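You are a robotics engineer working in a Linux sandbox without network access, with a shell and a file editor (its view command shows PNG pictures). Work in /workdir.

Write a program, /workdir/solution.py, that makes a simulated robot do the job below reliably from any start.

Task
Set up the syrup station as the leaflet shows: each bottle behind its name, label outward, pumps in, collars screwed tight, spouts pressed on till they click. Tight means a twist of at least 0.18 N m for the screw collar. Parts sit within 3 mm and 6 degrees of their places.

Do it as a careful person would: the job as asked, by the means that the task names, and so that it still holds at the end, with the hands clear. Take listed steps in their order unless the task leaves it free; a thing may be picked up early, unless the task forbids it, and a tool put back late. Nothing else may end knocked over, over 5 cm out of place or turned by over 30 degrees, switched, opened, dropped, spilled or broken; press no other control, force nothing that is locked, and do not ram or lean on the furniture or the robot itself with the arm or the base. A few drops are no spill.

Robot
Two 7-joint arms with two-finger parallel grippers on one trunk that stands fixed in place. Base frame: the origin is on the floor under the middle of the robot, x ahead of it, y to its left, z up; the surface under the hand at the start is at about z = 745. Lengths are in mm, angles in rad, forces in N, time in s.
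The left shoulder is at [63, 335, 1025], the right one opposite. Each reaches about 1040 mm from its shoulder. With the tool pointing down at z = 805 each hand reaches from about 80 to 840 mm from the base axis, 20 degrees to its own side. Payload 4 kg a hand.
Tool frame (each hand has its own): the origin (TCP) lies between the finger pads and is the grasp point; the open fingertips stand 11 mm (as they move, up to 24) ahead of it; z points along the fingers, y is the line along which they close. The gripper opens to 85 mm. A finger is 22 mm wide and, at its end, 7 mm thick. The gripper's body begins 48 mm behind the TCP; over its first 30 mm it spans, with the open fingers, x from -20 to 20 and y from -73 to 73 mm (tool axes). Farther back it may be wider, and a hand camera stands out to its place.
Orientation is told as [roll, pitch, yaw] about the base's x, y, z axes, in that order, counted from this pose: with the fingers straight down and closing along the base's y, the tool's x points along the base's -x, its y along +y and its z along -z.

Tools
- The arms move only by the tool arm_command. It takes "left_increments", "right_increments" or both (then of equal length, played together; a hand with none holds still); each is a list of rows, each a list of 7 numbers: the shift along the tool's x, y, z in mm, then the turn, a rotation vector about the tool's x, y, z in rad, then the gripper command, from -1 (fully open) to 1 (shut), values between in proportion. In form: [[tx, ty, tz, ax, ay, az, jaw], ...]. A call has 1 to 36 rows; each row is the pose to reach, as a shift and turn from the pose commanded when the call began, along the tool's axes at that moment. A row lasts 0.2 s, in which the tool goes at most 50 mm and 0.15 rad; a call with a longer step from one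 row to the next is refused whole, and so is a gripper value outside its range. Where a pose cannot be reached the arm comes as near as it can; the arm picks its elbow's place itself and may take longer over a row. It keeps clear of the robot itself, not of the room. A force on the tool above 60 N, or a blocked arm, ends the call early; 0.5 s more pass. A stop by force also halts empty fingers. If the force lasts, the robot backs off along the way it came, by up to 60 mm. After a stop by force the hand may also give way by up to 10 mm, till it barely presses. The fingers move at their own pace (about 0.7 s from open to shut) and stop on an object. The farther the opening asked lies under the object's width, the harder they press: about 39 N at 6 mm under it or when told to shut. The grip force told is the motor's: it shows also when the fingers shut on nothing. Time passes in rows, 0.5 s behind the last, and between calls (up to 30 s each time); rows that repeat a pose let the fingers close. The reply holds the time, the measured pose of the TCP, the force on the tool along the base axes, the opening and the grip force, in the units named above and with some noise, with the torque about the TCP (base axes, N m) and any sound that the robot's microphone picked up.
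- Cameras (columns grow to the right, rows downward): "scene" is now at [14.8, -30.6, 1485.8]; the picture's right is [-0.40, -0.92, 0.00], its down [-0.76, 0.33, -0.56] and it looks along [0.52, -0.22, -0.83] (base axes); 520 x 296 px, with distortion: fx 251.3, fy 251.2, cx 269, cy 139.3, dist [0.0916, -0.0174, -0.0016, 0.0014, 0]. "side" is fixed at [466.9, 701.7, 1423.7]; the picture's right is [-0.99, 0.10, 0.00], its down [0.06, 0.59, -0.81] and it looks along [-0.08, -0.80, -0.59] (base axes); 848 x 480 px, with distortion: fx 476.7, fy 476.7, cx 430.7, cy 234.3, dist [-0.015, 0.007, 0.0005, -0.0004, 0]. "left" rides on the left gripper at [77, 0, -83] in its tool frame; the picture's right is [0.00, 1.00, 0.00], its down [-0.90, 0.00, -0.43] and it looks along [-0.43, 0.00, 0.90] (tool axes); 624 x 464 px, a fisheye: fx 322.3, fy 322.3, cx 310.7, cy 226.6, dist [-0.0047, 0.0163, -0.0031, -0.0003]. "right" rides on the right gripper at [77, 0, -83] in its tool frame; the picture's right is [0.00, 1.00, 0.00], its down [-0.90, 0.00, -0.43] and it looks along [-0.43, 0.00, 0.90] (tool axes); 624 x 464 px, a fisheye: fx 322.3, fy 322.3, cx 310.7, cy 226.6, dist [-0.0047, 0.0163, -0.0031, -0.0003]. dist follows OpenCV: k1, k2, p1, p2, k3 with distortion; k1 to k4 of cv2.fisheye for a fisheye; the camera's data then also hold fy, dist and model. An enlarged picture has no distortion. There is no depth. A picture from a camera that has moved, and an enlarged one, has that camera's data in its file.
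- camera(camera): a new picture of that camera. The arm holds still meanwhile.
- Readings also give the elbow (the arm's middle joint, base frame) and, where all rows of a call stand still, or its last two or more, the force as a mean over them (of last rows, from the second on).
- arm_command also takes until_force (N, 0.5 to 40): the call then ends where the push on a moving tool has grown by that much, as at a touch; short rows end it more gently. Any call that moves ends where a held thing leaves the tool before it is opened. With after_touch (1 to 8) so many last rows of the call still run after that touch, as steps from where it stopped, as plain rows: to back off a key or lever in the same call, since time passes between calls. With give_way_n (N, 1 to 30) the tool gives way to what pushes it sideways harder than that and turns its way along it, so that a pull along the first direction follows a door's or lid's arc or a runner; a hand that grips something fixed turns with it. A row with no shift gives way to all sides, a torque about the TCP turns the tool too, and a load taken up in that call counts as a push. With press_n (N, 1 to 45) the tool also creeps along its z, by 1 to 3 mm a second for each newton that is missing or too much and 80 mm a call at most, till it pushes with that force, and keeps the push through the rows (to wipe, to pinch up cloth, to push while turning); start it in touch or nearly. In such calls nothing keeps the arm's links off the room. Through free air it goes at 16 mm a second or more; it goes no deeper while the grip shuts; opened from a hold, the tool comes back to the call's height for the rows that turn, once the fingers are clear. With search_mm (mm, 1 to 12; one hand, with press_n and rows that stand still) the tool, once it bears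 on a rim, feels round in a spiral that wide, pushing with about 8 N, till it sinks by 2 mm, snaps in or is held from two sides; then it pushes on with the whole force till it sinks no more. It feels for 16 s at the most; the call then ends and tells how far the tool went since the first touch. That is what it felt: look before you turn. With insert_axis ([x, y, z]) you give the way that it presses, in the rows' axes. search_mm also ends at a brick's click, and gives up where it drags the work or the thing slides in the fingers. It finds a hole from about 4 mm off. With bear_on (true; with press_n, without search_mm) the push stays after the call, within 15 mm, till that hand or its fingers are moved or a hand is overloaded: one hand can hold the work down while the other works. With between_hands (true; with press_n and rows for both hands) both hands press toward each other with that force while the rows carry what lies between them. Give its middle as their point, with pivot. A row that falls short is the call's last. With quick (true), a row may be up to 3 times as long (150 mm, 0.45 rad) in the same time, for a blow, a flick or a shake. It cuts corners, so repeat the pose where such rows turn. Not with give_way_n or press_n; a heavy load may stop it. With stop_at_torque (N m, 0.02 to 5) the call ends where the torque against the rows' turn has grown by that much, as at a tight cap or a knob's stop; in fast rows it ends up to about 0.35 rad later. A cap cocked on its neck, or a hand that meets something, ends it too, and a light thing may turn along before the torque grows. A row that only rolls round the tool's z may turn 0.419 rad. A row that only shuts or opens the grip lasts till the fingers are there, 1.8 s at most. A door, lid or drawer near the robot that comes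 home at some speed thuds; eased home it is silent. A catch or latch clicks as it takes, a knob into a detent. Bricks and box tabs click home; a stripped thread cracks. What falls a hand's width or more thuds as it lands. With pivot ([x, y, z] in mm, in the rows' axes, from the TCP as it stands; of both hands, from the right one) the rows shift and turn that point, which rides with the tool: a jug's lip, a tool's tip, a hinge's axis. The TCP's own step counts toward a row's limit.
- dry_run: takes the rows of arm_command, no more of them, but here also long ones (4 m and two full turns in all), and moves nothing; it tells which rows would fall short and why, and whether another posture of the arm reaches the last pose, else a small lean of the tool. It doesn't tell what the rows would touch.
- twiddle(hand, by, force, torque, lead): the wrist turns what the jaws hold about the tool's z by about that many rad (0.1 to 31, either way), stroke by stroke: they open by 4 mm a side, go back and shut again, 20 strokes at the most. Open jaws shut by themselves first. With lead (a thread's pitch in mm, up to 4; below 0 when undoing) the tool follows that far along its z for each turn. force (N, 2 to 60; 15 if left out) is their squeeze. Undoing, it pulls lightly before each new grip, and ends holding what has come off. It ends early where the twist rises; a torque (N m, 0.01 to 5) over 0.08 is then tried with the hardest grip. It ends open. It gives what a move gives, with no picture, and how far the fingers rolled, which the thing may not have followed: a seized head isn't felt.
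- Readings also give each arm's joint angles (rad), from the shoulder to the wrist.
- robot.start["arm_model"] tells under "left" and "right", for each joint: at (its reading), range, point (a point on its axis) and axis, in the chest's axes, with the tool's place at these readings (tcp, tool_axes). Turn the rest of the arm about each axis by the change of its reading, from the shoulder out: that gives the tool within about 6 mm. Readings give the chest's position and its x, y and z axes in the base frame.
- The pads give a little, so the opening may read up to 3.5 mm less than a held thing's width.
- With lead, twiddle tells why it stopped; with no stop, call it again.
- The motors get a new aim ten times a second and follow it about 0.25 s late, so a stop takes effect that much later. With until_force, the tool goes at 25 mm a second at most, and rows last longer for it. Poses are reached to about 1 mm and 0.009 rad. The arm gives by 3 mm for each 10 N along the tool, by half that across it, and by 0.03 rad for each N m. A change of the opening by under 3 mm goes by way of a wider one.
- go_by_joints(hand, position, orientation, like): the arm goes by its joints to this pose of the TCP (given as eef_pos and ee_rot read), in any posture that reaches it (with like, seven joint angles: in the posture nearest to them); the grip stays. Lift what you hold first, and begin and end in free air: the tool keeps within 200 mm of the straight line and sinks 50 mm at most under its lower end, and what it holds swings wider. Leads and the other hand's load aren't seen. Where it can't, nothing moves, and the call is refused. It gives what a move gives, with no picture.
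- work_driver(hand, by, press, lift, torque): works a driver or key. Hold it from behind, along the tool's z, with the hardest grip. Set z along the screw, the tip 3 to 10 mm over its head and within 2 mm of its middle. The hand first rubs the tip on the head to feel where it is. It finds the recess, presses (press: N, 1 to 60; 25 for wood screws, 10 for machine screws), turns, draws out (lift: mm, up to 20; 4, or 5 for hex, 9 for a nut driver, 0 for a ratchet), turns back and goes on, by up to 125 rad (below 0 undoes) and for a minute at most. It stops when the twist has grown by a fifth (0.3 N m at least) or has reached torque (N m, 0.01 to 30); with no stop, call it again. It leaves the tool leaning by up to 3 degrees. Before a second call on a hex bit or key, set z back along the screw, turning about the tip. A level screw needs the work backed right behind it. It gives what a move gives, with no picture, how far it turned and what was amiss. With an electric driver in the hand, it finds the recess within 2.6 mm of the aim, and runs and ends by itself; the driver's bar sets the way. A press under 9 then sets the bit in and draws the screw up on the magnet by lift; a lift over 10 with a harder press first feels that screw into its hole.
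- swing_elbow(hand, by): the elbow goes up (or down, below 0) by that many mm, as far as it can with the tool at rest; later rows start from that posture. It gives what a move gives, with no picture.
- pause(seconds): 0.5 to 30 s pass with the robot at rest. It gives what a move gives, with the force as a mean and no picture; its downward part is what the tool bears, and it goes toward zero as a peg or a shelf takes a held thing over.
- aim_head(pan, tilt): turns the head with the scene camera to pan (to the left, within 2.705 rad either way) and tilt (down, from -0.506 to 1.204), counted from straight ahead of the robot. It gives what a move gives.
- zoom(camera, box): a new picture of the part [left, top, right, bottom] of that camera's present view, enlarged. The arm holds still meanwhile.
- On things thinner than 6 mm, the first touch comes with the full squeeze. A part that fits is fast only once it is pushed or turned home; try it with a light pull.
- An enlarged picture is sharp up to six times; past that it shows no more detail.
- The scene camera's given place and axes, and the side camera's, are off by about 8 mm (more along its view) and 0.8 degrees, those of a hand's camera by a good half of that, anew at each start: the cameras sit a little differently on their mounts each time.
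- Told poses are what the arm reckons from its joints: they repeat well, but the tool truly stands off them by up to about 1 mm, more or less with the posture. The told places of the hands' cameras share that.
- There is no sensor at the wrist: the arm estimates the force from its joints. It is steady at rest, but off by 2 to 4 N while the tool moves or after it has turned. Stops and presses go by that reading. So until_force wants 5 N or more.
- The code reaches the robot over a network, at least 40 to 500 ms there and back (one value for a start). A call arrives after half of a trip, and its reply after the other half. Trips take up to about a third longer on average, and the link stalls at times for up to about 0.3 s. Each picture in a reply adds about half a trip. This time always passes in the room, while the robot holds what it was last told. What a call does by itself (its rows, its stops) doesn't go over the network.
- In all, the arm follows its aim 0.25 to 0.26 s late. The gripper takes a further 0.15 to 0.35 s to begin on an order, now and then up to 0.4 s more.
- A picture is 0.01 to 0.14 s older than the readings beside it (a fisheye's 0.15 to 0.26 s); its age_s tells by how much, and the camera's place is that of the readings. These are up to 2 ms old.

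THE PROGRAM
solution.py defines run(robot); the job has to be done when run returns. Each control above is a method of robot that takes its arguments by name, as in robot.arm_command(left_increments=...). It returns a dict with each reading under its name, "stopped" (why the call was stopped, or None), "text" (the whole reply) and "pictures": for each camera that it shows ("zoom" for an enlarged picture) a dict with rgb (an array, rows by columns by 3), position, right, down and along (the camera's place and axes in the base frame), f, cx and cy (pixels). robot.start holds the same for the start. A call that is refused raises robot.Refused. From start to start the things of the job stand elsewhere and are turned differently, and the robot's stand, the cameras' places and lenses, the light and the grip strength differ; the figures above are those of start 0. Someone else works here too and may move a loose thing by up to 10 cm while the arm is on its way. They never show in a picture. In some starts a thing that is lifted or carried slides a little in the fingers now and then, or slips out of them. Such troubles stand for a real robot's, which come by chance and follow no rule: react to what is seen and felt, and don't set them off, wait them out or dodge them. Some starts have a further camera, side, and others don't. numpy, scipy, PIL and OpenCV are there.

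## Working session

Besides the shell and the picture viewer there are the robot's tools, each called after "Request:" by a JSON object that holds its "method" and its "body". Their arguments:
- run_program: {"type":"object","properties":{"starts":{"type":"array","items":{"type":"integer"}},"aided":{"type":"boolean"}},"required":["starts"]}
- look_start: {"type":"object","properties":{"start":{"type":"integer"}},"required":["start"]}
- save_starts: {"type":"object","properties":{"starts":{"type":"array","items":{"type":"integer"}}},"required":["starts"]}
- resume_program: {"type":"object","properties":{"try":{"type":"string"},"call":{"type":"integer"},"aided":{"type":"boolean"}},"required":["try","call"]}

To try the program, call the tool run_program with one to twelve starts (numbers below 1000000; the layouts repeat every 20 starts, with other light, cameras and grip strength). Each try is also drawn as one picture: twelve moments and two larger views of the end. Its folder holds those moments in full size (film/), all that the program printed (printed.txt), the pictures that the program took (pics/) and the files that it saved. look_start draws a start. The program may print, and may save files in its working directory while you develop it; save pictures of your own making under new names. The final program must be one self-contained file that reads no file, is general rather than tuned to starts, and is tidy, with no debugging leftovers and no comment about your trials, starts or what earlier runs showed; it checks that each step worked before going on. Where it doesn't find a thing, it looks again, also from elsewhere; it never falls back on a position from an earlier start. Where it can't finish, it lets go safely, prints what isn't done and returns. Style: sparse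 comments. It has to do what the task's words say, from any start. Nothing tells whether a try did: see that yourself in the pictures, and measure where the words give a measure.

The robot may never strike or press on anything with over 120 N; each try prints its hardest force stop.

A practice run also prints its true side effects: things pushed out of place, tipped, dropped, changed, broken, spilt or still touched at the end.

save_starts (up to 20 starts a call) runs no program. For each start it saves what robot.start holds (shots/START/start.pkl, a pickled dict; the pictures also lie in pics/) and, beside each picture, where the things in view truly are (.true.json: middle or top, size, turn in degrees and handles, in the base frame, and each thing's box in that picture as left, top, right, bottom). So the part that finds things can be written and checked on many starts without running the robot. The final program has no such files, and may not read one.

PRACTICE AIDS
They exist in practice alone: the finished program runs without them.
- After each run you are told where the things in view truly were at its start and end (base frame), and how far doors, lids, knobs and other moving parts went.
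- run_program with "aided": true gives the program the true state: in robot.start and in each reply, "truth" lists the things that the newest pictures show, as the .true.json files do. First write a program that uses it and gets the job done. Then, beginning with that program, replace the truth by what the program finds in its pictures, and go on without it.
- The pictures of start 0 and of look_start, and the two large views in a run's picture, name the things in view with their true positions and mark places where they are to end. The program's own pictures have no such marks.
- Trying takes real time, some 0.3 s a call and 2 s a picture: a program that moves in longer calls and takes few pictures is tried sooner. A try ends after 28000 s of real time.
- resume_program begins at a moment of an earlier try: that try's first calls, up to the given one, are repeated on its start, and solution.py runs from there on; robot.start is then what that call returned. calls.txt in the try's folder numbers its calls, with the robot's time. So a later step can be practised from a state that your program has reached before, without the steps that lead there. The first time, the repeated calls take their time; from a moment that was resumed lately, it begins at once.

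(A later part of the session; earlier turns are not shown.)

View /workdir/v/m.png

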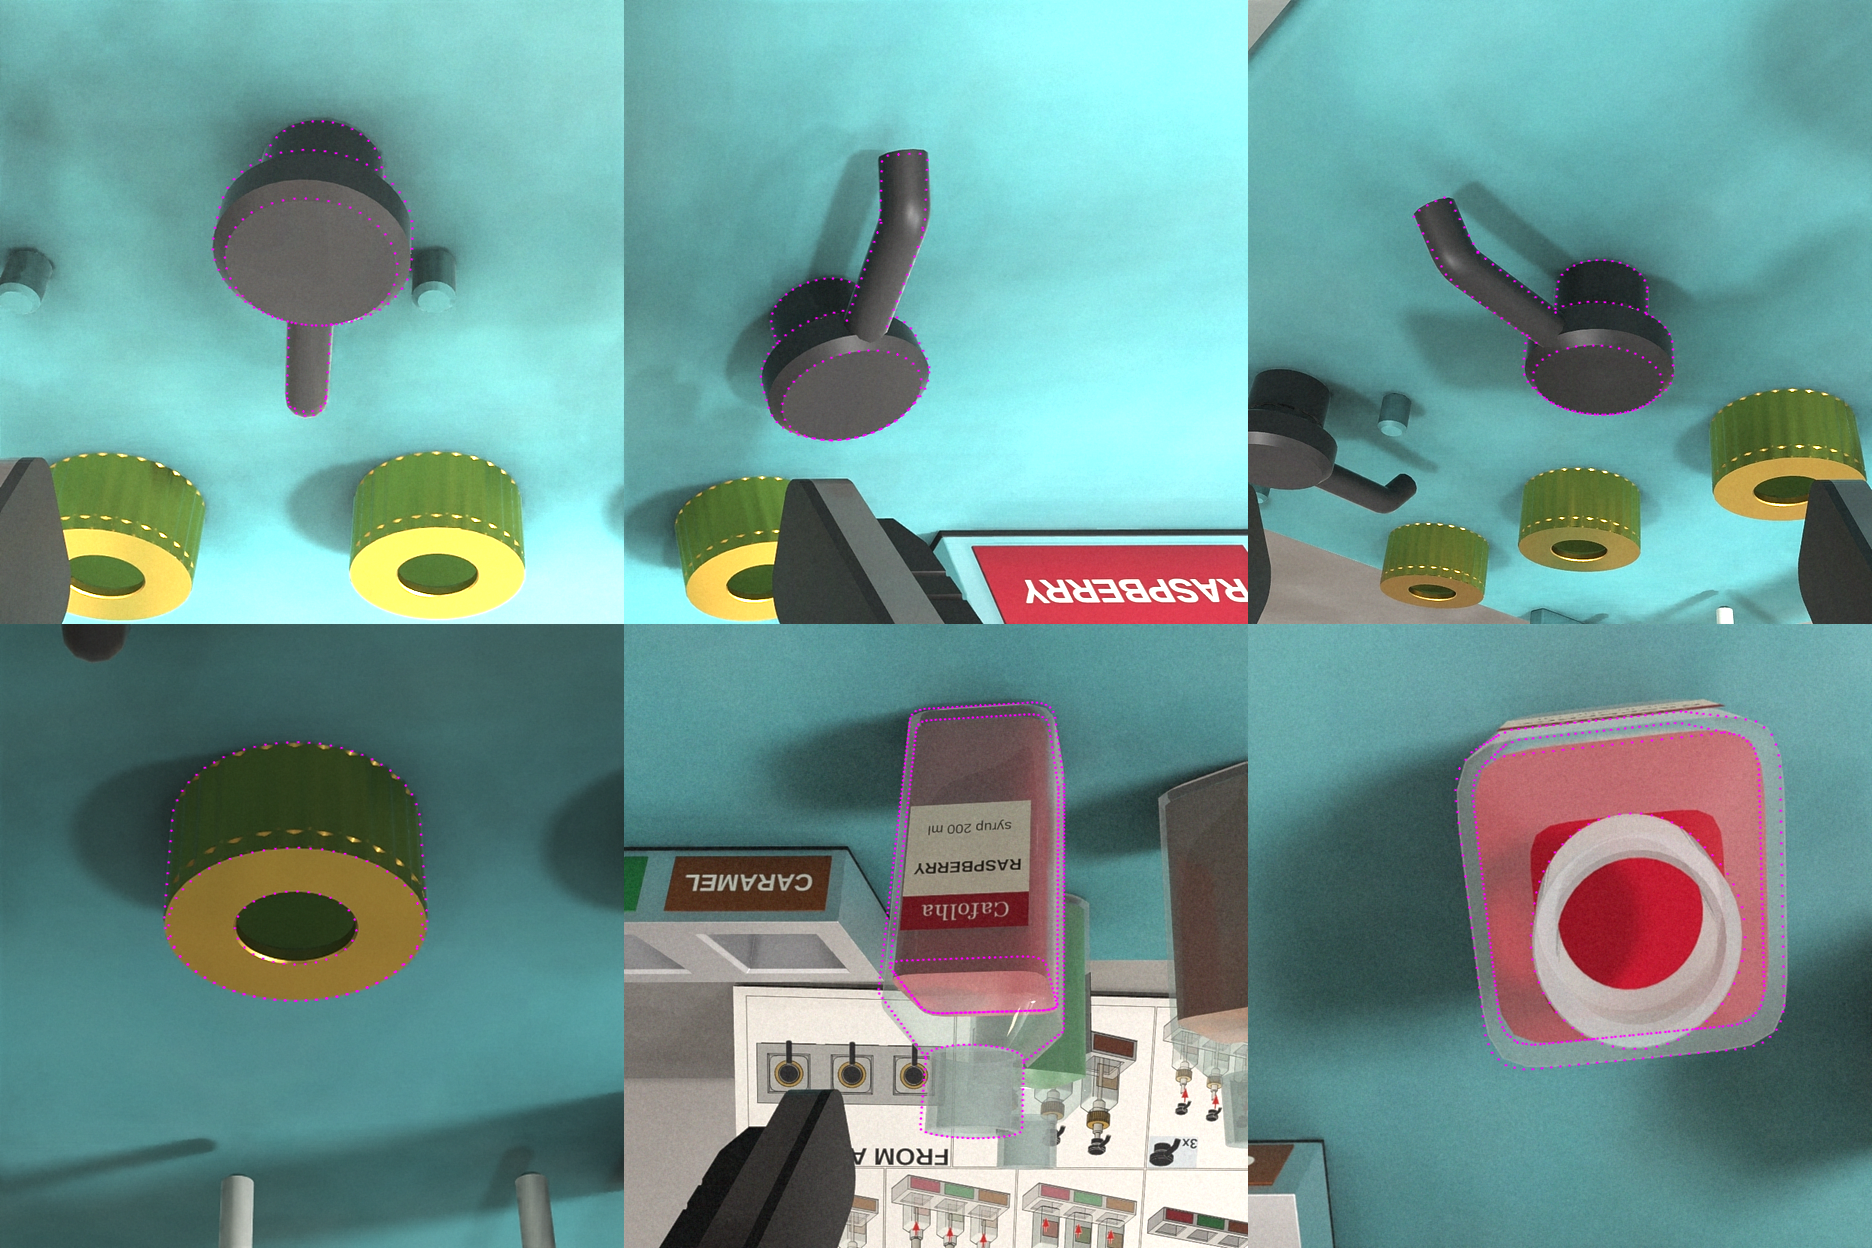

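```bash
cd /workdir && ls && wc -l src/* && cat src/a_geo.py src/a_parts.py
```

```text
base.py
dl.py
e1.py
fix.pkl
lay.py
mont.py
pics
runs
shots
solution.py
src
start0
t1.py
t2.py
v
  166 src/a_geo.py
   39 src/a_parts.py
  216 src/b_view.py
  138 src/c_arm.py
   27 src/dev.py
  586 total
"""Sets up the syrup station: bottles into the caddy, then pumps, collars and spouts."""
import itertools
from functools import cached_property

import cv2
import numpy as np
from scipy import ndimage
from scipy.optimize import least_squares
from scipy.spatial import ConvexHull
from scipy.spatial.transform import Rotation

cv2.setNumThreads(1)
PI = np.pi
UP = np.array([0.0, 0.0, 1.0])
DOWNWARD = np.diag([-1.0, 1.0, -1.0])
TABLE_GUESS = 745.0


class Setback(Exception):
    """A step did not work."""


# Poses are 4 x 4 matrices, in mm.

def norm(v):
    return np.linalg.norm(v, axis=-1)


def unit(v):
    return v / np.maximum(norm(v), 1e-9)[..., None]


def wrap(angle):
    return (angle + PI) % (2 * PI) - PI


def heading(v):
    return np.arctan2(v[1], v[0])


def pose_of(position, rotation):
    pose = np.eye(4)
    pose[:3, :3], pose[:3, 3] = rotation, position
    return pose


def shift(x=0.0, y=0.0, z=0.0):
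    return pose_of([x, y, z], np.eye(3))


def turn(x=0.0, y=0.0, z=0.0):
    return pose_of(0, cv2.Rodrigues(np.array([x, y, z], float))[0])


def inverse(pose):
    return pose_of(-pose[:3, :3].T @ pose[:3, 3], pose[:3, :3].T)


def apply(pose, points):
    return np.asarray(points, float) @ pose[:3, :3].T + pose[:3, 3]


def nudge(step):
    return shift(*step[:3]) @ turn(*step[3:])


def step_of(pose):
    return np.r_[pose[:3, 3], Rotation.from_matrix(pose[:3, :3]).as_rotvec()]


def tilt_of(pose):
    return np.arccos(np.clip(pose[2, 2], -1, 1))


def apart(a, b):
    return norm(a[:3, 3] - b[:3, 3])


def tool_pose(position, yaw, lean=(0.0, 0.0)):
    return shift(*position) @ turn(*lean) @ turn(z=yaw) @ pose_of(0, DOWNWARD)


def yaw_and_lean(tool):
    back = -tool[:3, 2]
    lean = unit(np.cross(UP, back))[:2] * np.arccos(np.clip(back[2], -1, 1))
    return heading(-(turn(*-lean) @ tool)[:3, 0]), lean


class Solid:
    """A convex body. One that is flat is only a marking, seen from the side that it faces."""

    def __init__(self, corners, faces=None):
        self.corners = np.array(corners, float)
        self.faces = faces
        self.middle = self.corners.mean(0)
        self.radius = norm(self.corners - self.middle).max()
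        if faces is None:
            self.planes = np.unique(ConvexHull(self.corners).equations.round(4), axis=0)

    def distance(self, points):
        return (points @ self.planes[:, :3].T + self.planes[:, 3]).max(-1)

    def hides(self, eye, points, margin):
        at_eye = self.planes[:, :3] @ eye + self.planes[:, 3] - margin
        rate = (points - eye) @ self.planes[:, :3].T
        t = -at_eye / np.where(abs(rate) < 1e-9, 1e-9, rate)
        entering = rate < -1e-9
        first = np.where(entering, t, 0).max(1, initial=0)
        return first < np.where(entering, 1, t).min(1, initial=1)

    def skin(self, spacing):
        points = []
        for a, b, c in self.corners[ConvexHull(self.corners).simplices]:
            n = int(2 * max(norm(b - a), norm(c - a), norm(c - b)) / spacing) + 1
            i, j = np.triu_indices(n + 1)
            points.append(a + np.outer(i / n, b - a) + np.outer(1 - j / n, c - a))
        points = np.vstack([self.corners] + points)
        _, first = np.unique(np.round(points / spacing), axis=0, return_index=True)
        return points[first]


def box(x, y, z):
    return Solid(list(itertools.product(x, y, z)))


def ring(radius, z, count=32):
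    a = np.arange(count) * 2 * PI / count
    return np.c_[radius * np.cos(a), radius * np.sin(a), np.full(count, z)]


def lathe(*profile, count=32):
    return Solid(np.vstack([ring(r, z, count) for r, z in profile]))


def square(half, z, corner=0.0):
    a = (np.arange(4)[:, None] + np.linspace(0, 1, 4)).ravel() * PI / 2
    side = np.repeat([[1, 1], [-1, 1], [-1, -1], [1, -1]], 4, axis=0)
    return np.c_[side * (half - corner) + corner * np.c_[np.cos(a), np.sin(a)], np.full(16, z)]


def rod(a, b, radius):
    a, b = np.array(a, float), np.array(b, float)
    rim = Rotation.align_vectors([b - a], [UP])[0].apply(ring(radius, 0, 16))
    return Solid(np.vstack([a + rim, b + rim]))


def finger_reach(gap):
    return np.sqrt(57.15 ** 2 - (gap / 2 - 5.5) ** 2) - 33.0


def hand_solids(gap):
    h, tip = gap / 2, finger_reach(gap)
    knuckle = 64 + 0.11 * gap
    sections = [(11, [(h, tip), (h + 7.5, tip), (h, tip - 38), (h + 7.5, tip - 38)]),
                (8, [(h + 7, tip - 8), (h + 13, tip - 18), (h + 15, tip - 40), (h + 7, tip - 40)]),
                (14, [(h + 2, tip - 38), (h + 27, tip - 38), (h + 31, tip - 48), (knuckle, -60),
                      (knuckle, -80), (20, -80)]),
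                (20, [(h + 1, tip - 40), (h + 14, tip - 40), (22, -70), (6, -66)])]
    solids = [Solid([(x, side * y, z) for x in (-half, half) for y, z in outline])
              for half, outline in sections for side in (-1, 1)]
    return solids + [box((-21, 21), (-36, 36), (-80, -48)), box((-58, -20), (-18, 18), (-105, -55)),
                     lathe((40, -72), (47, -130), (47, -260), count=12),
                     box((30, 82), (-60, 60), (-172, -128))]


HAND_CAMERA = box((62, 104), (-18, 18), (-118, -76))


def ramp(value, zero, one):
    return np.clip((value - zero) / (one - zero), 0, 1)


# Colour tests take the three channels of View.colour.

def is_teal(light, red, blue):
    return ramp(red, -0.15, -0.35) * ramp(blue, -0.25, -0.12)


def is_plain(light, red, blue):
    return ramp(abs(red), 0.3, 0.15) * ramp(abs(blue), 0.3, 0.15)


def is_white(light, red, blue):
    return is_plain(light, red, blue) * ramp(light, 0.35, 0.7)


def is_black(light, red, blue):
    return is_plain(light, red, blue) * ramp(light, 0.95, 0.65)


def is_gold(light, red, blue):
    return ramp(blue, -0.25, -0.45) * ramp(red, -0.3, 0.0)


CADDY_TOP = [Solid([(x, y, 36) for x in (-40, 40) for y in (-120, 120)], UP)] + [
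    Solid(square(27, 36) + [0, y, 0], UP) for y in (-80, 0, 80)]
ARM_ERROR = np.array([0.5, 0.5, 0.5, 0.0015, 0.0015, 0.003])

LIQUID = Solid(np.vstack([square(22, z, 5) for z in (3, 88)]))
BOTTLE = [Solid(np.vstack([square(24, 0, 6), square(24, 96, 6), ring(14, 110, 16)])), lathe((14, 110), (14, 130))]
PUMP = [lathe((13, 0), (13, 2)), lathe((7.5, 2), (7.5, 18), (5.5, 20)), lathe((4, 20), (4, 41), (3, 42)),
        lathe((9.3, 0), (9.3, -34), (3, -40), count=16), lathe((3, -40), (3, -118), count=12)]
COLLAR = [lathe((18, 0), (18, 17), (17.3, 18)), Solid(ring(8.3, 18), UP), Solid(ring(17.3, 18), UP)]
SPOUT = [lathe((14, 14), (14, 20), (12, 22)), lathe((9, 0), (9, 14)), Solid(ring(12, 22), UP),
         rod((10, 0, 18), (34, 0, 17), 3.2), rod((34, 0, 17), (42.5, 0, 10), 3.2)]
```

```bash
cd /workdir && cat src/b_view.py src/c_arm.py src/dev.py
```

```text
class View:
    def __init__(self, picture, fix=np.eye(4), blockers=(), white=np.ones(3)):
        axes = np.array([picture["right"], picture["down"], picture["along"]], float).T
        self.told = pose_of(picture["position"], Rotation.from_matrix(axes).as_matrix())
        self.pose = self.told @ fix
        self.focal = np.array([picture["f"], picture.get("fy", picture["f"])], float)
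        self.centre = np.array([picture["cx"], picture["cy"]], float)
        self.model, self.dist = picture.get("model"), picture.get("dist")
        self.rgb = np.asarray(picture["rgb"], np.float32)
        self.size = np.array(self.rgb.shape[1::-1])
        self.blockers, self.white = list(blockers), white
        self.maps = {}

    @property
    def eye(self):
        return self.pose[:3, 3]

    def project(self, points):
        p = (np.asarray(points, float) - self.eye) @ self.pose[:3, :3]
        xy = p[..., :2] / np.maximum(p[..., 2:], 1.0)
        if self.model == "fisheye":
            r = np.maximum(norm(xy), 1e-9)[..., None]
            t = np.arctan(r)
            xy = xy / r * t * np.polyval([*self.dist[::-1], 1], t * t)
        elif self.dist is not None:
            k1, k2, p1, p2, k3 = self.dist
            r2 = np.minimum((xy ** 2).sum(-1, keepdims=True), 2.5)
            skew = np.array([p2, p1])
            xy = xy * (np.polyval([k3, k2, k1, 1], r2) + 2 * (xy @ skew)[..., None]) + r2 * skew
        return xy * self.focal + self.centre

    def box_around(self, points):
        pixels = self.project(points)
        middle = np.clip((pixels.min(0) + pixels.max(0)) / 2, 20, self.size - 20)
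        half = np.maximum(np.ptp(pixels, axis=0) / 2, 40)
        return np.r_[np.maximum(middle - half, 0), np.minimum(middle + half, self.size)].astype(int).tolist()

    def scale(self, point):
        """Pixels to the mm at a point."""
        return norm(self.project(point + self.pose[:3, 0]) - self.project(point))

    def sees(self, points, margin=1.5):
        pixels = self.project(points)
        seen = (pixels > 3).all(1) & (pixels < self.size - 4).all(1)
        seen &= unit(points - self.eye) @ self.pose[:3, 2] > 0.5
        for pose, solids in self.blockers:
            seen &= ~hidden(solids, apply(inverse(pose), self.eye), apply(inverse(pose), points), margin)
        return seen

    @cached_property
    def colour(self):
        """Brightness, red less green, and blue less green."""
        rgb = cv2.GaussianBlur(self.rgb / np.float32(self.white), (0, 0), 1.0)
        rgb *= 85 / (np.median(rgb[::4, ::4].mean(2)) + 1)
        light = rgb.mean(2)
        hue = (rgb[..., [0, 2]] - rgb[..., [1]]) / (light[..., None] + 10)
        return np.dstack([light / 120, hue])

    def tint(self, test):
        if test not in self.maps:
            self.maps[test] = np.float32(test(*np.moveaxis(self.colour, 2, 0)))
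        return self.maps[test]

    def grain(self, blur):
        """The way that edges run, as a double angle."""
        if blur not in self.maps:
            smooth = cv2.GaussianBlur(self.colour, (0, 0), 0.6 * blur)
            dy, dx = (d * blur for d in np.gradient(smooth, axis=(0, 1)))
            xx, yy, xy = (dx * dx).sum(2), (dy * dy).sum(2), (dx * dy).sum(2)
            field = np.dstack([xx - yy, 2 * xy]) / (xx + yy + 0.03 ** 2)[..., None]
            self.maps[blur] = cv2.GaussianBlur(field, (0, 0), 0.5 * blur)
        return self.maps[blur]

    def edges(self, pixels, normals, reach):
        """For each pixel, how far along its normal the likeliest edge lies, and its strength."""
        along = np.arange(-np.ceil(reach) - 1, np.ceil(reach) + 1.1, 0.5)
        profile = sample(self.colour, pixels[:, None] + along[:, None] * normals[:, None])
        strength = norm(profile[:, 2:] - profile[:, :-2])
        before, here, after = strength[:, :-2], strength[:, 1:-1], strength[:, 2:]
        peaks = np.sqrt(here) * (here >= before) * (here >= after)
        best = np.arange(len(pixels)), (peaks * np.exp(-0.5 * (along[2:-2] / reach) ** 2)).argmax(1)
        bend = np.minimum(before[best] - 2 * here[best] + after[best], -1e-6)
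        between = np.clip((before[best] - after[best]) / (4 * bend), -0.25, 0.25)
        return along[2:-2][best[1]] + between, peaks[best] ** 2


def sample(image, pixels):
    return cv2.remap(image, np.float32(pixels), None, cv2.INTER_LINEAR, borderMode=cv2.BORDER_REPLICATE)


def hidden(solids, eye, points, margin):
    result = np.zeros(len(points), bool)
    rays = unit(points - eye)
    for solid in solids:
        near = norm(np.cross(rays, solid.middle - eye)) < solid.radius + margin
        if solid.faces is None and near.any():
            result[near] |= solid.hides(eye, points[near], margin)
    return result


def outline(solids, pose, view, spacing=1.5):
    """The points of a thing at which a view shows edges, with their normals in the picture."""
    eye = apply(inverse(pose), view.eye)
    points, normals = [np.zeros((0, 3))], [np.zeros((0, 2))]
    for solid in solids:
        if solid.faces is not None and unit(eye - solid.middle) @ solid.faces < 0.1:
            continue
        pixels = view.project(apply(pose, solid.corners))
        hull = cv2.convexHull(np.float32(pixels), returnPoints=False)[:, 0]
        a, b = hull, np.roll(hull, -1)
        sides = solid.corners[b] - solid.corners[a]
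        lengths = norm(np.cross(sides, unit(eye - solid.middle)))
        ends = np.cumsum(lengths)
        at = np.arange(spacing / 2, ends[-1], spacing)
        k = np.searchsorted(ends, at)
        points.append(solid.corners[b[k]] - sides[k] * ((ends[k] - at) / lengths[k])[:, None])
        normals.append(unit(pixels[b[k]] - pixels[a[k]])[:, ::-1] * [1, -1])
    points, normals = np.vstack(points), np.vstack(normals)
    seen = view.sees(apply(pose, points)) & ~hidden(solids, eye, points, -0.15)
    return points[seen], normals[seen]


def matches(solids, pose, view, reach):
    points, normals = outline(solids, pose, view)
    if len(points) < 8:
        return None
    pixels, scale = view.project(apply(pose, points)), view.scale(apply(pose, points.mean(0)))
    offset, strength = view.edges(pixels, normals, max(2.0, reach * scale))
    return points, pixels + offset[:, None] * normals, normals / scale, ramp(strength, 0.01, 0.04)


def misses(match, pose, view):
    points, found, normals, weight = match
    return ((view.project(apply(pose, points)) - found) * normals).sum(1) * weight


def refine(solids, pose, views, slack, reaches=(2.5, 1.5, 0.8, 0.6)):
    """Fits a pose to the edges. The rows of slack are the steps (base axes) that it may take."""
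    def moved(x):
        step = x @ slack
        return pose_of(pose[:3, 3] + step[:3], turn(*step[3:])[:3, :3] @ pose[:3, :3])

    x = np.zeros(len(slack))
    for reach in reaches:
        found = [(match, view) for view in views if (match := matches(solids, moved(x), view, reach))]
        x = least_squares(lambda x: np.concatenate([0.5 * x] + [misses(m, moved(x), v) for m, v in found]),
                          x, loss="cauchy", f_scale=reach / 3, max_nfev=8).x
    return moved(x)


def support(solids, pose, views):
    """The share of a thing's visible outline on which the pictures have an edge."""
    hits, count = 0.0, 10
    for view in views:
        points, normals = outline(solids, pose, view)
        if len(points):
            near = max(1.0, 0.4 * view.scale(apply(pose, points.mean(0))))
            offset, strength = view.edges(view.project(apply(pose, points)), normals, 3 * near)
            hits += (ramp(abs(offset), 1.4 * near, 0.7 * near) * ramp(strength, 0.01, 0.025)).sum()
            count += len(points)
    return hits / count


def search(solids, tint, poses, offsets, views, grain=1.2):
    """Tries each pose at all the offsets; gives (score, pose) for each, the best first."""
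    results = []
    for pose in poses:
        total, count = np.zeros(len(offsets)), 10
        for view in views:
            points, normals = outline(solids, pose, view, 2.5 * grain)
            if len(points) < 5:
                continue
            world = apply(pose, points)
            blur = max(1, round(grain * view.scale(world.mean(0))))
            pixels = view.project(world)
            slopes = np.array([view.project(world + axis) - pixels for axis in np.eye(3)])
            pixels = np.float32(pixels + np.tensordot(offsets, slopes, 1))
            nx, ny = normals.T
            total += np.tensordot(sample(view.grain(blur), pixels), np.c_[nx * nx - ny * ny, 2 * nx * ny])
            for side in (-1, 1):
                total -= side * sample(view.tint(tint), pixels + np.float32(side * 1.5 * blur * normals)).sum(1)
            count += len(points)
        results.append((total.max() / count, shift(*offsets[total.argmax()]) @ pose))
    return sorted(results, key=lambda result: -result[0])


def grid(step, *halves):
    axes = [np.arange(-(half // step), half // step + 1) * step for half in halves]
    return np.stack(np.meshgrid(*axes, indexing="ij"), -1).reshape(-1, len(halves))


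def calibrate(views, caddy, mount):
    """Fits a camera's true place on its mount and the caddy's pose to several views at once."""
    def unpack(x):
        fix = nudge(x[:6] * [5, 5, 7, 0.008, 0.008, 0.008])
        for view, sag in zip(views, x[10:].reshape(-1, 6) * ARM_ERROR):
            view.pose = view.told @ inverse(mount) @ nudge(sag) @ mount @ fix
        return caddy @ shift(*x[6:9] * 30) @ turn(z=0.1 * x[9]), fix

    def errors(x):
        pose = unpack(x)[0]
        return np.concatenate([0.1 * x] + [0.3 * misses(match, pose, view) for match, view in found])

    found = []
    for view in views:
        turned = [caddy @ turn(z=angle) for angle in np.linspace(-0.09, 0.09, 7)]
        guess = search(CADDY_TOP, is_plain, turned, grid(4, 36, 36, 12), [view], 3.0)[0][1]
        guess = refine(CADDY_TOP[:1], guess, [view], np.diag([9, 9, 9, 0.01, 0.01, 0.05]), (4, 2.5, 1.2))
        if support(CADDY_TOP[:1], guess, [view]) > 0.65:
            found.append((matches(CADDY_TOP[:1], guess, view, 1.0), view))
    if len(found) < 3:
        return None
    x = least_squares(errors, np.zeros(10 + 6 * len(views))).x
    return unpack(least_squares(errors, x, loss="soft_l1", f_scale=0.15).x)


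UPPER_ARM, FOREARM, HAND = 420.8, 314.3, 309.5


class Arm:
    def __init__(self, link, side):
        self.link, self.side = link, side
        self.outward = 1 if side == "left" else -1
        start = link.reply
        chest = pose_of(start["chest position"], np.array(start["chest axes"]).T)
        self.shoulder = apply(chest, link.robot.start["arm_model"][side]["point"][1])
        self.aim = self.pose
        self.opening = 85.0
        self.lens = View(link.call("camera", camera=side)["pictures"][side])
        self.mount = inverse(self.pose) @ self.lens.told
        self.fix = np.eye(4)

    def reading(self, name):
        return np.array(self.link.reply[f"{self.side}_{name}"], float)

    @property
    def pose(self):
        rotation = Rotation.from_euler("xyz", self.reading("ee_rot")).as_matrix()
        return pose_of(self.reading("eef_pos"), rotation @ DOWNWARD)

    @property
    def gap(self):
        return float(self.reading("finger_gap"))

    def posture(self, tool):
        """With the elbow up: the span to the wrist, its bend, and its roll (0 to 2 pi)."""
        reach = tool[:3, 3] - HAND * tool[:3, 2] - self.shoulder
        span, along = norm(reach), unit(reach)
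        a = min(UPPER_ARM, (span ** 2 + UPPER_ARM ** 2 - FOREARM ** 2) / (2 * span))
        elbow = a * along + np.sqrt(UPPER_ARM ** 2 - a * a) * unit(UP - along[2] * along)
        forearm = unit(reach - elbow)
        back = -forearm @ tool[:3, :3]
        under = np.cross(np.cross(UP, along), forearm)
        bend = np.copysign(np.arccos(np.clip(-back[2], -1, 1)), under @ tool[:3, 2])
        return span, bend, heading(back) % (2 * PI)

    def strain(self, tool):
        span, bend, roll = self.posture(tool)
        if not (255 < span < 722 and 0.15 < bend < 1.95 and 0.1 < roll < 2 * PI - 0.1):
            return np.inf
        return (max(0, span - 690) / 30 + max(0, 285 - span) / 30 + max(0, 0.4 - bend) * 3
                + max(0, 0.6 - roll) * 2 + max(0, roll - 4.4))

    def yaws(self, start, goal):
        """The tool's yaw at both ends, counted so that the wrist does not cross its stop."""
        first, last = self.posture(start)[2], self.posture(goal)[2]
        if start is self.aim:
            felt = PI - self.outward * self.reading("joint angles")[6]
            first = felt + wrap(first - felt)
        a, b = yaw_and_lean(start)[0], yaw_and_lean(goal)[0]
        swept = wrap(heading(goal[:3, 3] - self.shoulder) - heading(start[:3, 3] - self.shoulder))
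        rough = a + last - first + swept
        return a, rough + wrap(b - rough)

    def play(self, poses, openings=None, **options):
        """Runs the poses as rows and tells why they were cut short, if they were."""
        openings = openings or [self.opening] * len(poses)
        for i in range(0, len(poses), 36):
            rows = [[*step_of(inverse(self.aim) @ pose).tolist(), float(1 - opening / 42.5)]
                    for pose, opening in zip(poses[i:i + 36], openings[i:i + 36])]
            reply = self.link.call("arm_command", **{f"{self.side}_increments": rows}, **options)
            last = i + len(rows) - 1
            self.opening = openings[last]
            if reply["stopped"] or "out of reach" in reply["text"]:
                self.aim = self.pose
                return reply["stopped"] or "out of reach"
            self.aim = poses[last]
        return None

    def rows_through(self, poses, stride, roll=0.14):
        poses = [self.aim] + list(poses)
        steps = [step_of(inverse(a) @ b) for a, b in zip(poses, poses[1:])]
        lengths = np.array([max(norm(s[:3]) / stride, norm(s[3:]) / roll, 1e-6) for s in steps])
        ends = np.cumsum(lengths)
        count = int(np.ceil(ends[-1]))
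        shares = np.ones(count) if count < 3 else np.r_[0.5, np.ones(count - 1), 0.5]
        rows = []
        for at in np.cumsum(shares) / shares.sum() * ends[-1]:
            k = min(np.searchsorted(ends, at), len(steps) - 1)
            rows.append(poses[k] @ nudge(steps[k] * (1 - (ends[k] - at) / lengths[k])))
        return rows

    def move(self, *poses, stride=40.0, settle=0):
        rows = self.rows_through(poses, stride)
        trouble = self.play(rows + rows[-1:] * settle)
        if trouble:
            raise Setback(f"the {self.side} arm was stopped: {trouble}")
        self.aim = self.aim @ nudge(0.3 * step_of(inverse(self.aim) @ self.pose))

    def feel(self, goal, force, stride=5.0):
        """Moves slowly towards the goal; tells whether something stopped it."""
        return self.play(self.rows_through([goal], stride), until_force=force) is not None

    def grip(self, opening):
        if abs(opening - self.opening) > 0.5:
            self.play([self.aim], [opening])

    def raise_elbow(self):
        wrist = self.aim[:3, 3] - HAND * self.aim[:3, 2] - self.shoulder
        aside = unit(np.cross(UP, wrist)) @ (self.reading("elbow") - self.shoulder)
        if abs(aside) > 170:
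            self.link.call("swing_elbow", hand=self.side, by=150)
            self.aim = self.pose

    def look(self, points=None):
        """A picture from the hand: all of its view, or enlarged around the points."""
        if points is None:
            picture = self.link.call("camera", camera=self.side)["pictures"][self.side]
        else:
            self.lens.pose = self.pose @ self.mount @ self.fix
            reply = self.link.call("zoom", camera=self.side, box=self.lens.box_around(points))
            picture = reply["pictures"]["zoom"]
        return View(picture, self.fix, [(self.pose, hand_solids(self.gap))], self.lens.white)

    def viewpoint(self, target, distance, yaw, lean=(0.0, 0.0)):
        tool = tool_pose(target, yaw, lean)
        sight = np.array([-np.sin(0.2), 0, np.cos(0.2)])
        return tool @ shift(*(-distance * sight - self.mount[:3, 3]))


class Link:
    """Passes calls to the robot and keeps the newest readings and all that was heard."""

    def __init__(self, robot):
        self.robot, self.reply, self.heard = robot, robot.start, []

    def call(self, name, **arguments):
        reply = getattr(self.robot, name)(**arguments)
        if "left_eef_pos" in reply:
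            self.reply = reply
        self.heard += [line for line in reply["text"].splitlines() if line.startswith("heard")]
        return reply


import os, pickle, time, builtins, traceback
np.set_printoptions(suppress=True, precision=2, linewidth=200)
def log(*a):
    builtins.print(*a, file=open('log.txt', 'a'))
class Tap:
    def __init__(s, robot):
        s._r = robot; s.start = dict(robot.start); s.Refused = robot.Refused; s.n = 0; s.last = robot.start; s.truth = None
        if 'arm_model' not in s.start: s.start['arm_model'] = pickle.load(open('/workdir/shots/0/start.pkl', 'rb'))['arm_model']
        os.makedirs('rec', exist_ok=True); s.tag = ''
    def __getattr__(s, name):
        def f(**k):
            r = getattr(s._r, name)(**k); s.n += 1
            if 'left_eef_pos' in r: s.last = r
            if r.get('pictures'):
                (c, p), = r['pictures'].items()
                s.truth = r.get('truth')
                q = dict(p); q['rgb'] = cv2.imencode('.png', np.asarray(p['rgb'])[:, :, ::-1])[1]
                pickle.dump(dict(pic=q, cam=k['camera'], truth=r.get('truth'), tag=s.tag, state={a: b for a, b in s.last.items() if a.startswith(('left_', 'right_'))}), open('rec/%03d.pkl' % s.n, 'wb'))
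            side = 'left' if 'left_increments' in k or k.get('hand') == 'left' or k.get('camera') == 'left' else 'right'
            extra = [l[:160] for l in r['text'].split('\n') if not l.startswith(('time', 'left_', 'right_', 'chest', 'head', 'pictures', 'left joints', 'right joints', 'taken')) and 'cy of its own' not in l]
            opts = {a: b for a, b in k.items() if not a.endswith('increments')}
            g = lambda n: s.last[side + '_' + n]
            builtins.print(s.n, name, side[0], 't', s.last['time'], opts or '', *(() if name in ('camera', 'zoom', 'dry_run') else ('p', g('eef_pos'), 'r', g('ee_rot'), 'F', g('ft_force'), 'Tz', g('ft_torque')[2], 'gap', g('finger_gap'), g('grip_force'), 'el', g('elbow'), 'q7', g('joint angles')[6])), extra or '', file=open('calls.log', 'a'))
            return r
        return f
```

```bash
cd /workdir && cat t1.py t2.py dl.py; ls runs
```

```text
from dl import *
import time,sys
for f in ('a_geo','a_parts','b_view','c_arm'): exec(compile(open(f'src/{f}.py').read(),f'src/{f}.py','exec'))
def tool(d):
    s=d['state']; c=d['cam']
    return pose_of(s[c+'_eef_pos'],Rotation.from_euler('xyz',s[c+'_ee_rot']).as_matrix()@DOWNWARD)
def mkview(d,fix=np.eye(4),white=np.ones(3)):
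    return View(d['pic'],fix,[(tool(d),hand_solids(d['state'][d['cam']+'_finger_gap']))] if d['cam'] in('left','right') else [],white)
def draw(v,items,im=None,gain=1.5):
    im=np.clip(v.rgb*gain,0,255).astype(np.uint8).copy() if im is None else im
    for solids,pose in items:
        p,n=outline(solids,pose,v)
        for q in v.project(apply(pose,p)): cv2.circle(im,(int(q[0]*16),int(q[1]*16)),10,(255,0,255),-1,cv2.LINE_AA,4)
    return im
RUNS=['009_start%d'%s for s in (1,5,8,9,15,16,17,19)]
if __name__=='__main__':
    FIX={}
    for r in RUNS:
        for cam in ('left','right'):
            D=load(r,'cal',cam); V=[mkview(d) for d in D]
            c=[t for t in D[0]['truth'] if 'caddy' in t['name']][0]['centre']
            true=shift(c[0],c[1],757)@turn(z=PI); t=time.time()
            cad,fix=calibrate(V,true@shift(9,-8,3)@turn(z=.02),inverse(tool(D[0]))@V[0].told)
            res=[np.std(misses(matches(CADDY_TOP[:1],cad,v,1),cad,v)) for v in V]
            pts=np.array([[x,y,36] for x in(-33,0,33) for y in(-113,-40,40,113)])
            w=np.array([np.median(sample(v.rgb,v.project(apply(cad,pts))[None])[0],0) for v in V]); w/=w.mean(1,keepdims=True)
            print(r,cam[0],step_of(inverse(true)@cad)[[0,1,2,5]]*[1,1,1,57],step_of(fix)*[1,1,1,57,57,57],np.array(res),np.array([support(CADDY_TOP[:1],cad,[v]) for v in V]),w.mean(0),round(time.time()-t,1))
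            FIX[r,cam]=(fix,w.mean(0),cad)
    pickle.dump(FIX,open('fix.pkl','wb'))
from t1 import *
FIX=pickle.load(open('fix.pkl','rb'))
FREE=np.diag([5,5,5,.05,.05,.2])
def old(n,cam): return View(pickle.load(open(f'runs/004_start1/{n}.pkl','rb')),FIX['009_start1',cam][0])
def P(x,y,z,yaw): return shift(x,y,z)@turn(z=np.radians(yaw-90))
if __name__=='__main__':
    ims=[]
    for n,p in (('spout',P(455,-382,757,83)@shift(-15.5)),('spout2',P(445,-295,757,-90)@shift(-15.5)),('spout3',P(445,-295,757,-90)@shift(-15.5))):
        v=old(n,'right'); q=refine(SPOUT,p,[v],FREE); print(step_of(inverse(p)@q)); ims.append(draw(v,[(SPOUT,q)],gain=2.5))
    v=old('collar','right'); p=P(530,-363,757,0); q=refine(COLLAR,p,[v],FREE); print(step_of(inverse(p)@q)); ims.append(draw(v,[(COLLAR,q)]))
    for n in ('bottle','bottle3'):
        v=old(n,'left'); p=P(465,65,757,-85); q=refine(BOTTLE,p,[v],FREE/3); print(step_of(inverse(p)@q)); ims.append(draw(v,[(BOTTLE,q),([LIQUID,Solid(square(22,88,5),UP)],q)]))
    sheet(ims,3,624)
import pickle,glob,cv2,numpy as np
np.set_printoptions(suppress=True,precision=2,linewidth=200)
def load(run,tag=None,cam=None):
    out=[]
    for f in sorted(glob.glob(f'/workdir/runs/{run}/rec/*.pkl')):
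        d=pickle.load(open(f,'rb'))
        if tag is not None and d['tag']!=tag: continue
        if cam and d['cam']!=cam: continue
        d['pic']['rgb']=cv2.imdecode(d['pic']['rgb'],1)[:,:,::-1].copy(); d['n']=int(f[-7:-4]); d['run']=run
        out.append(d)
    return out
def sheet(ims,cols,size,name='/workdir/v/m.png',labels=None):
    ims=[cv2.resize(np.ascontiguousarray(np.clip(i,0,255).astype(np.uint8)),(size,int(size*i.shape[0]/i.shape[1])),interpolation=cv2.INTER_AREA) for i in ims]
    ims=[np.dstack([i]*3) if i.ndim==2 else i for i in ims]
    h=max(i.shape[0] for i in ims); W=np.zeros((h*((len(ims)+cols-1)//cols),size*cols,3),np.uint8)
    for k,i in enumerate(ims):
        if labels: cv2.putText(i,str(labels[k]),(2,12),0,.42,(255,255,0),1)
        W[k//cols*h:k//cols*h+i.shape[0],k%cols*size:k%cols*size+size]=i
    cv2.imwrite(name,W[:,:,::-1])
002_start1
003_start0
004_start1
005_start14
006_start14
006_start3
007_start14
008_start14
009_start1
009_start15
009_start16
009_start17
009_start19
009_start5
009_start8
009_start9
```

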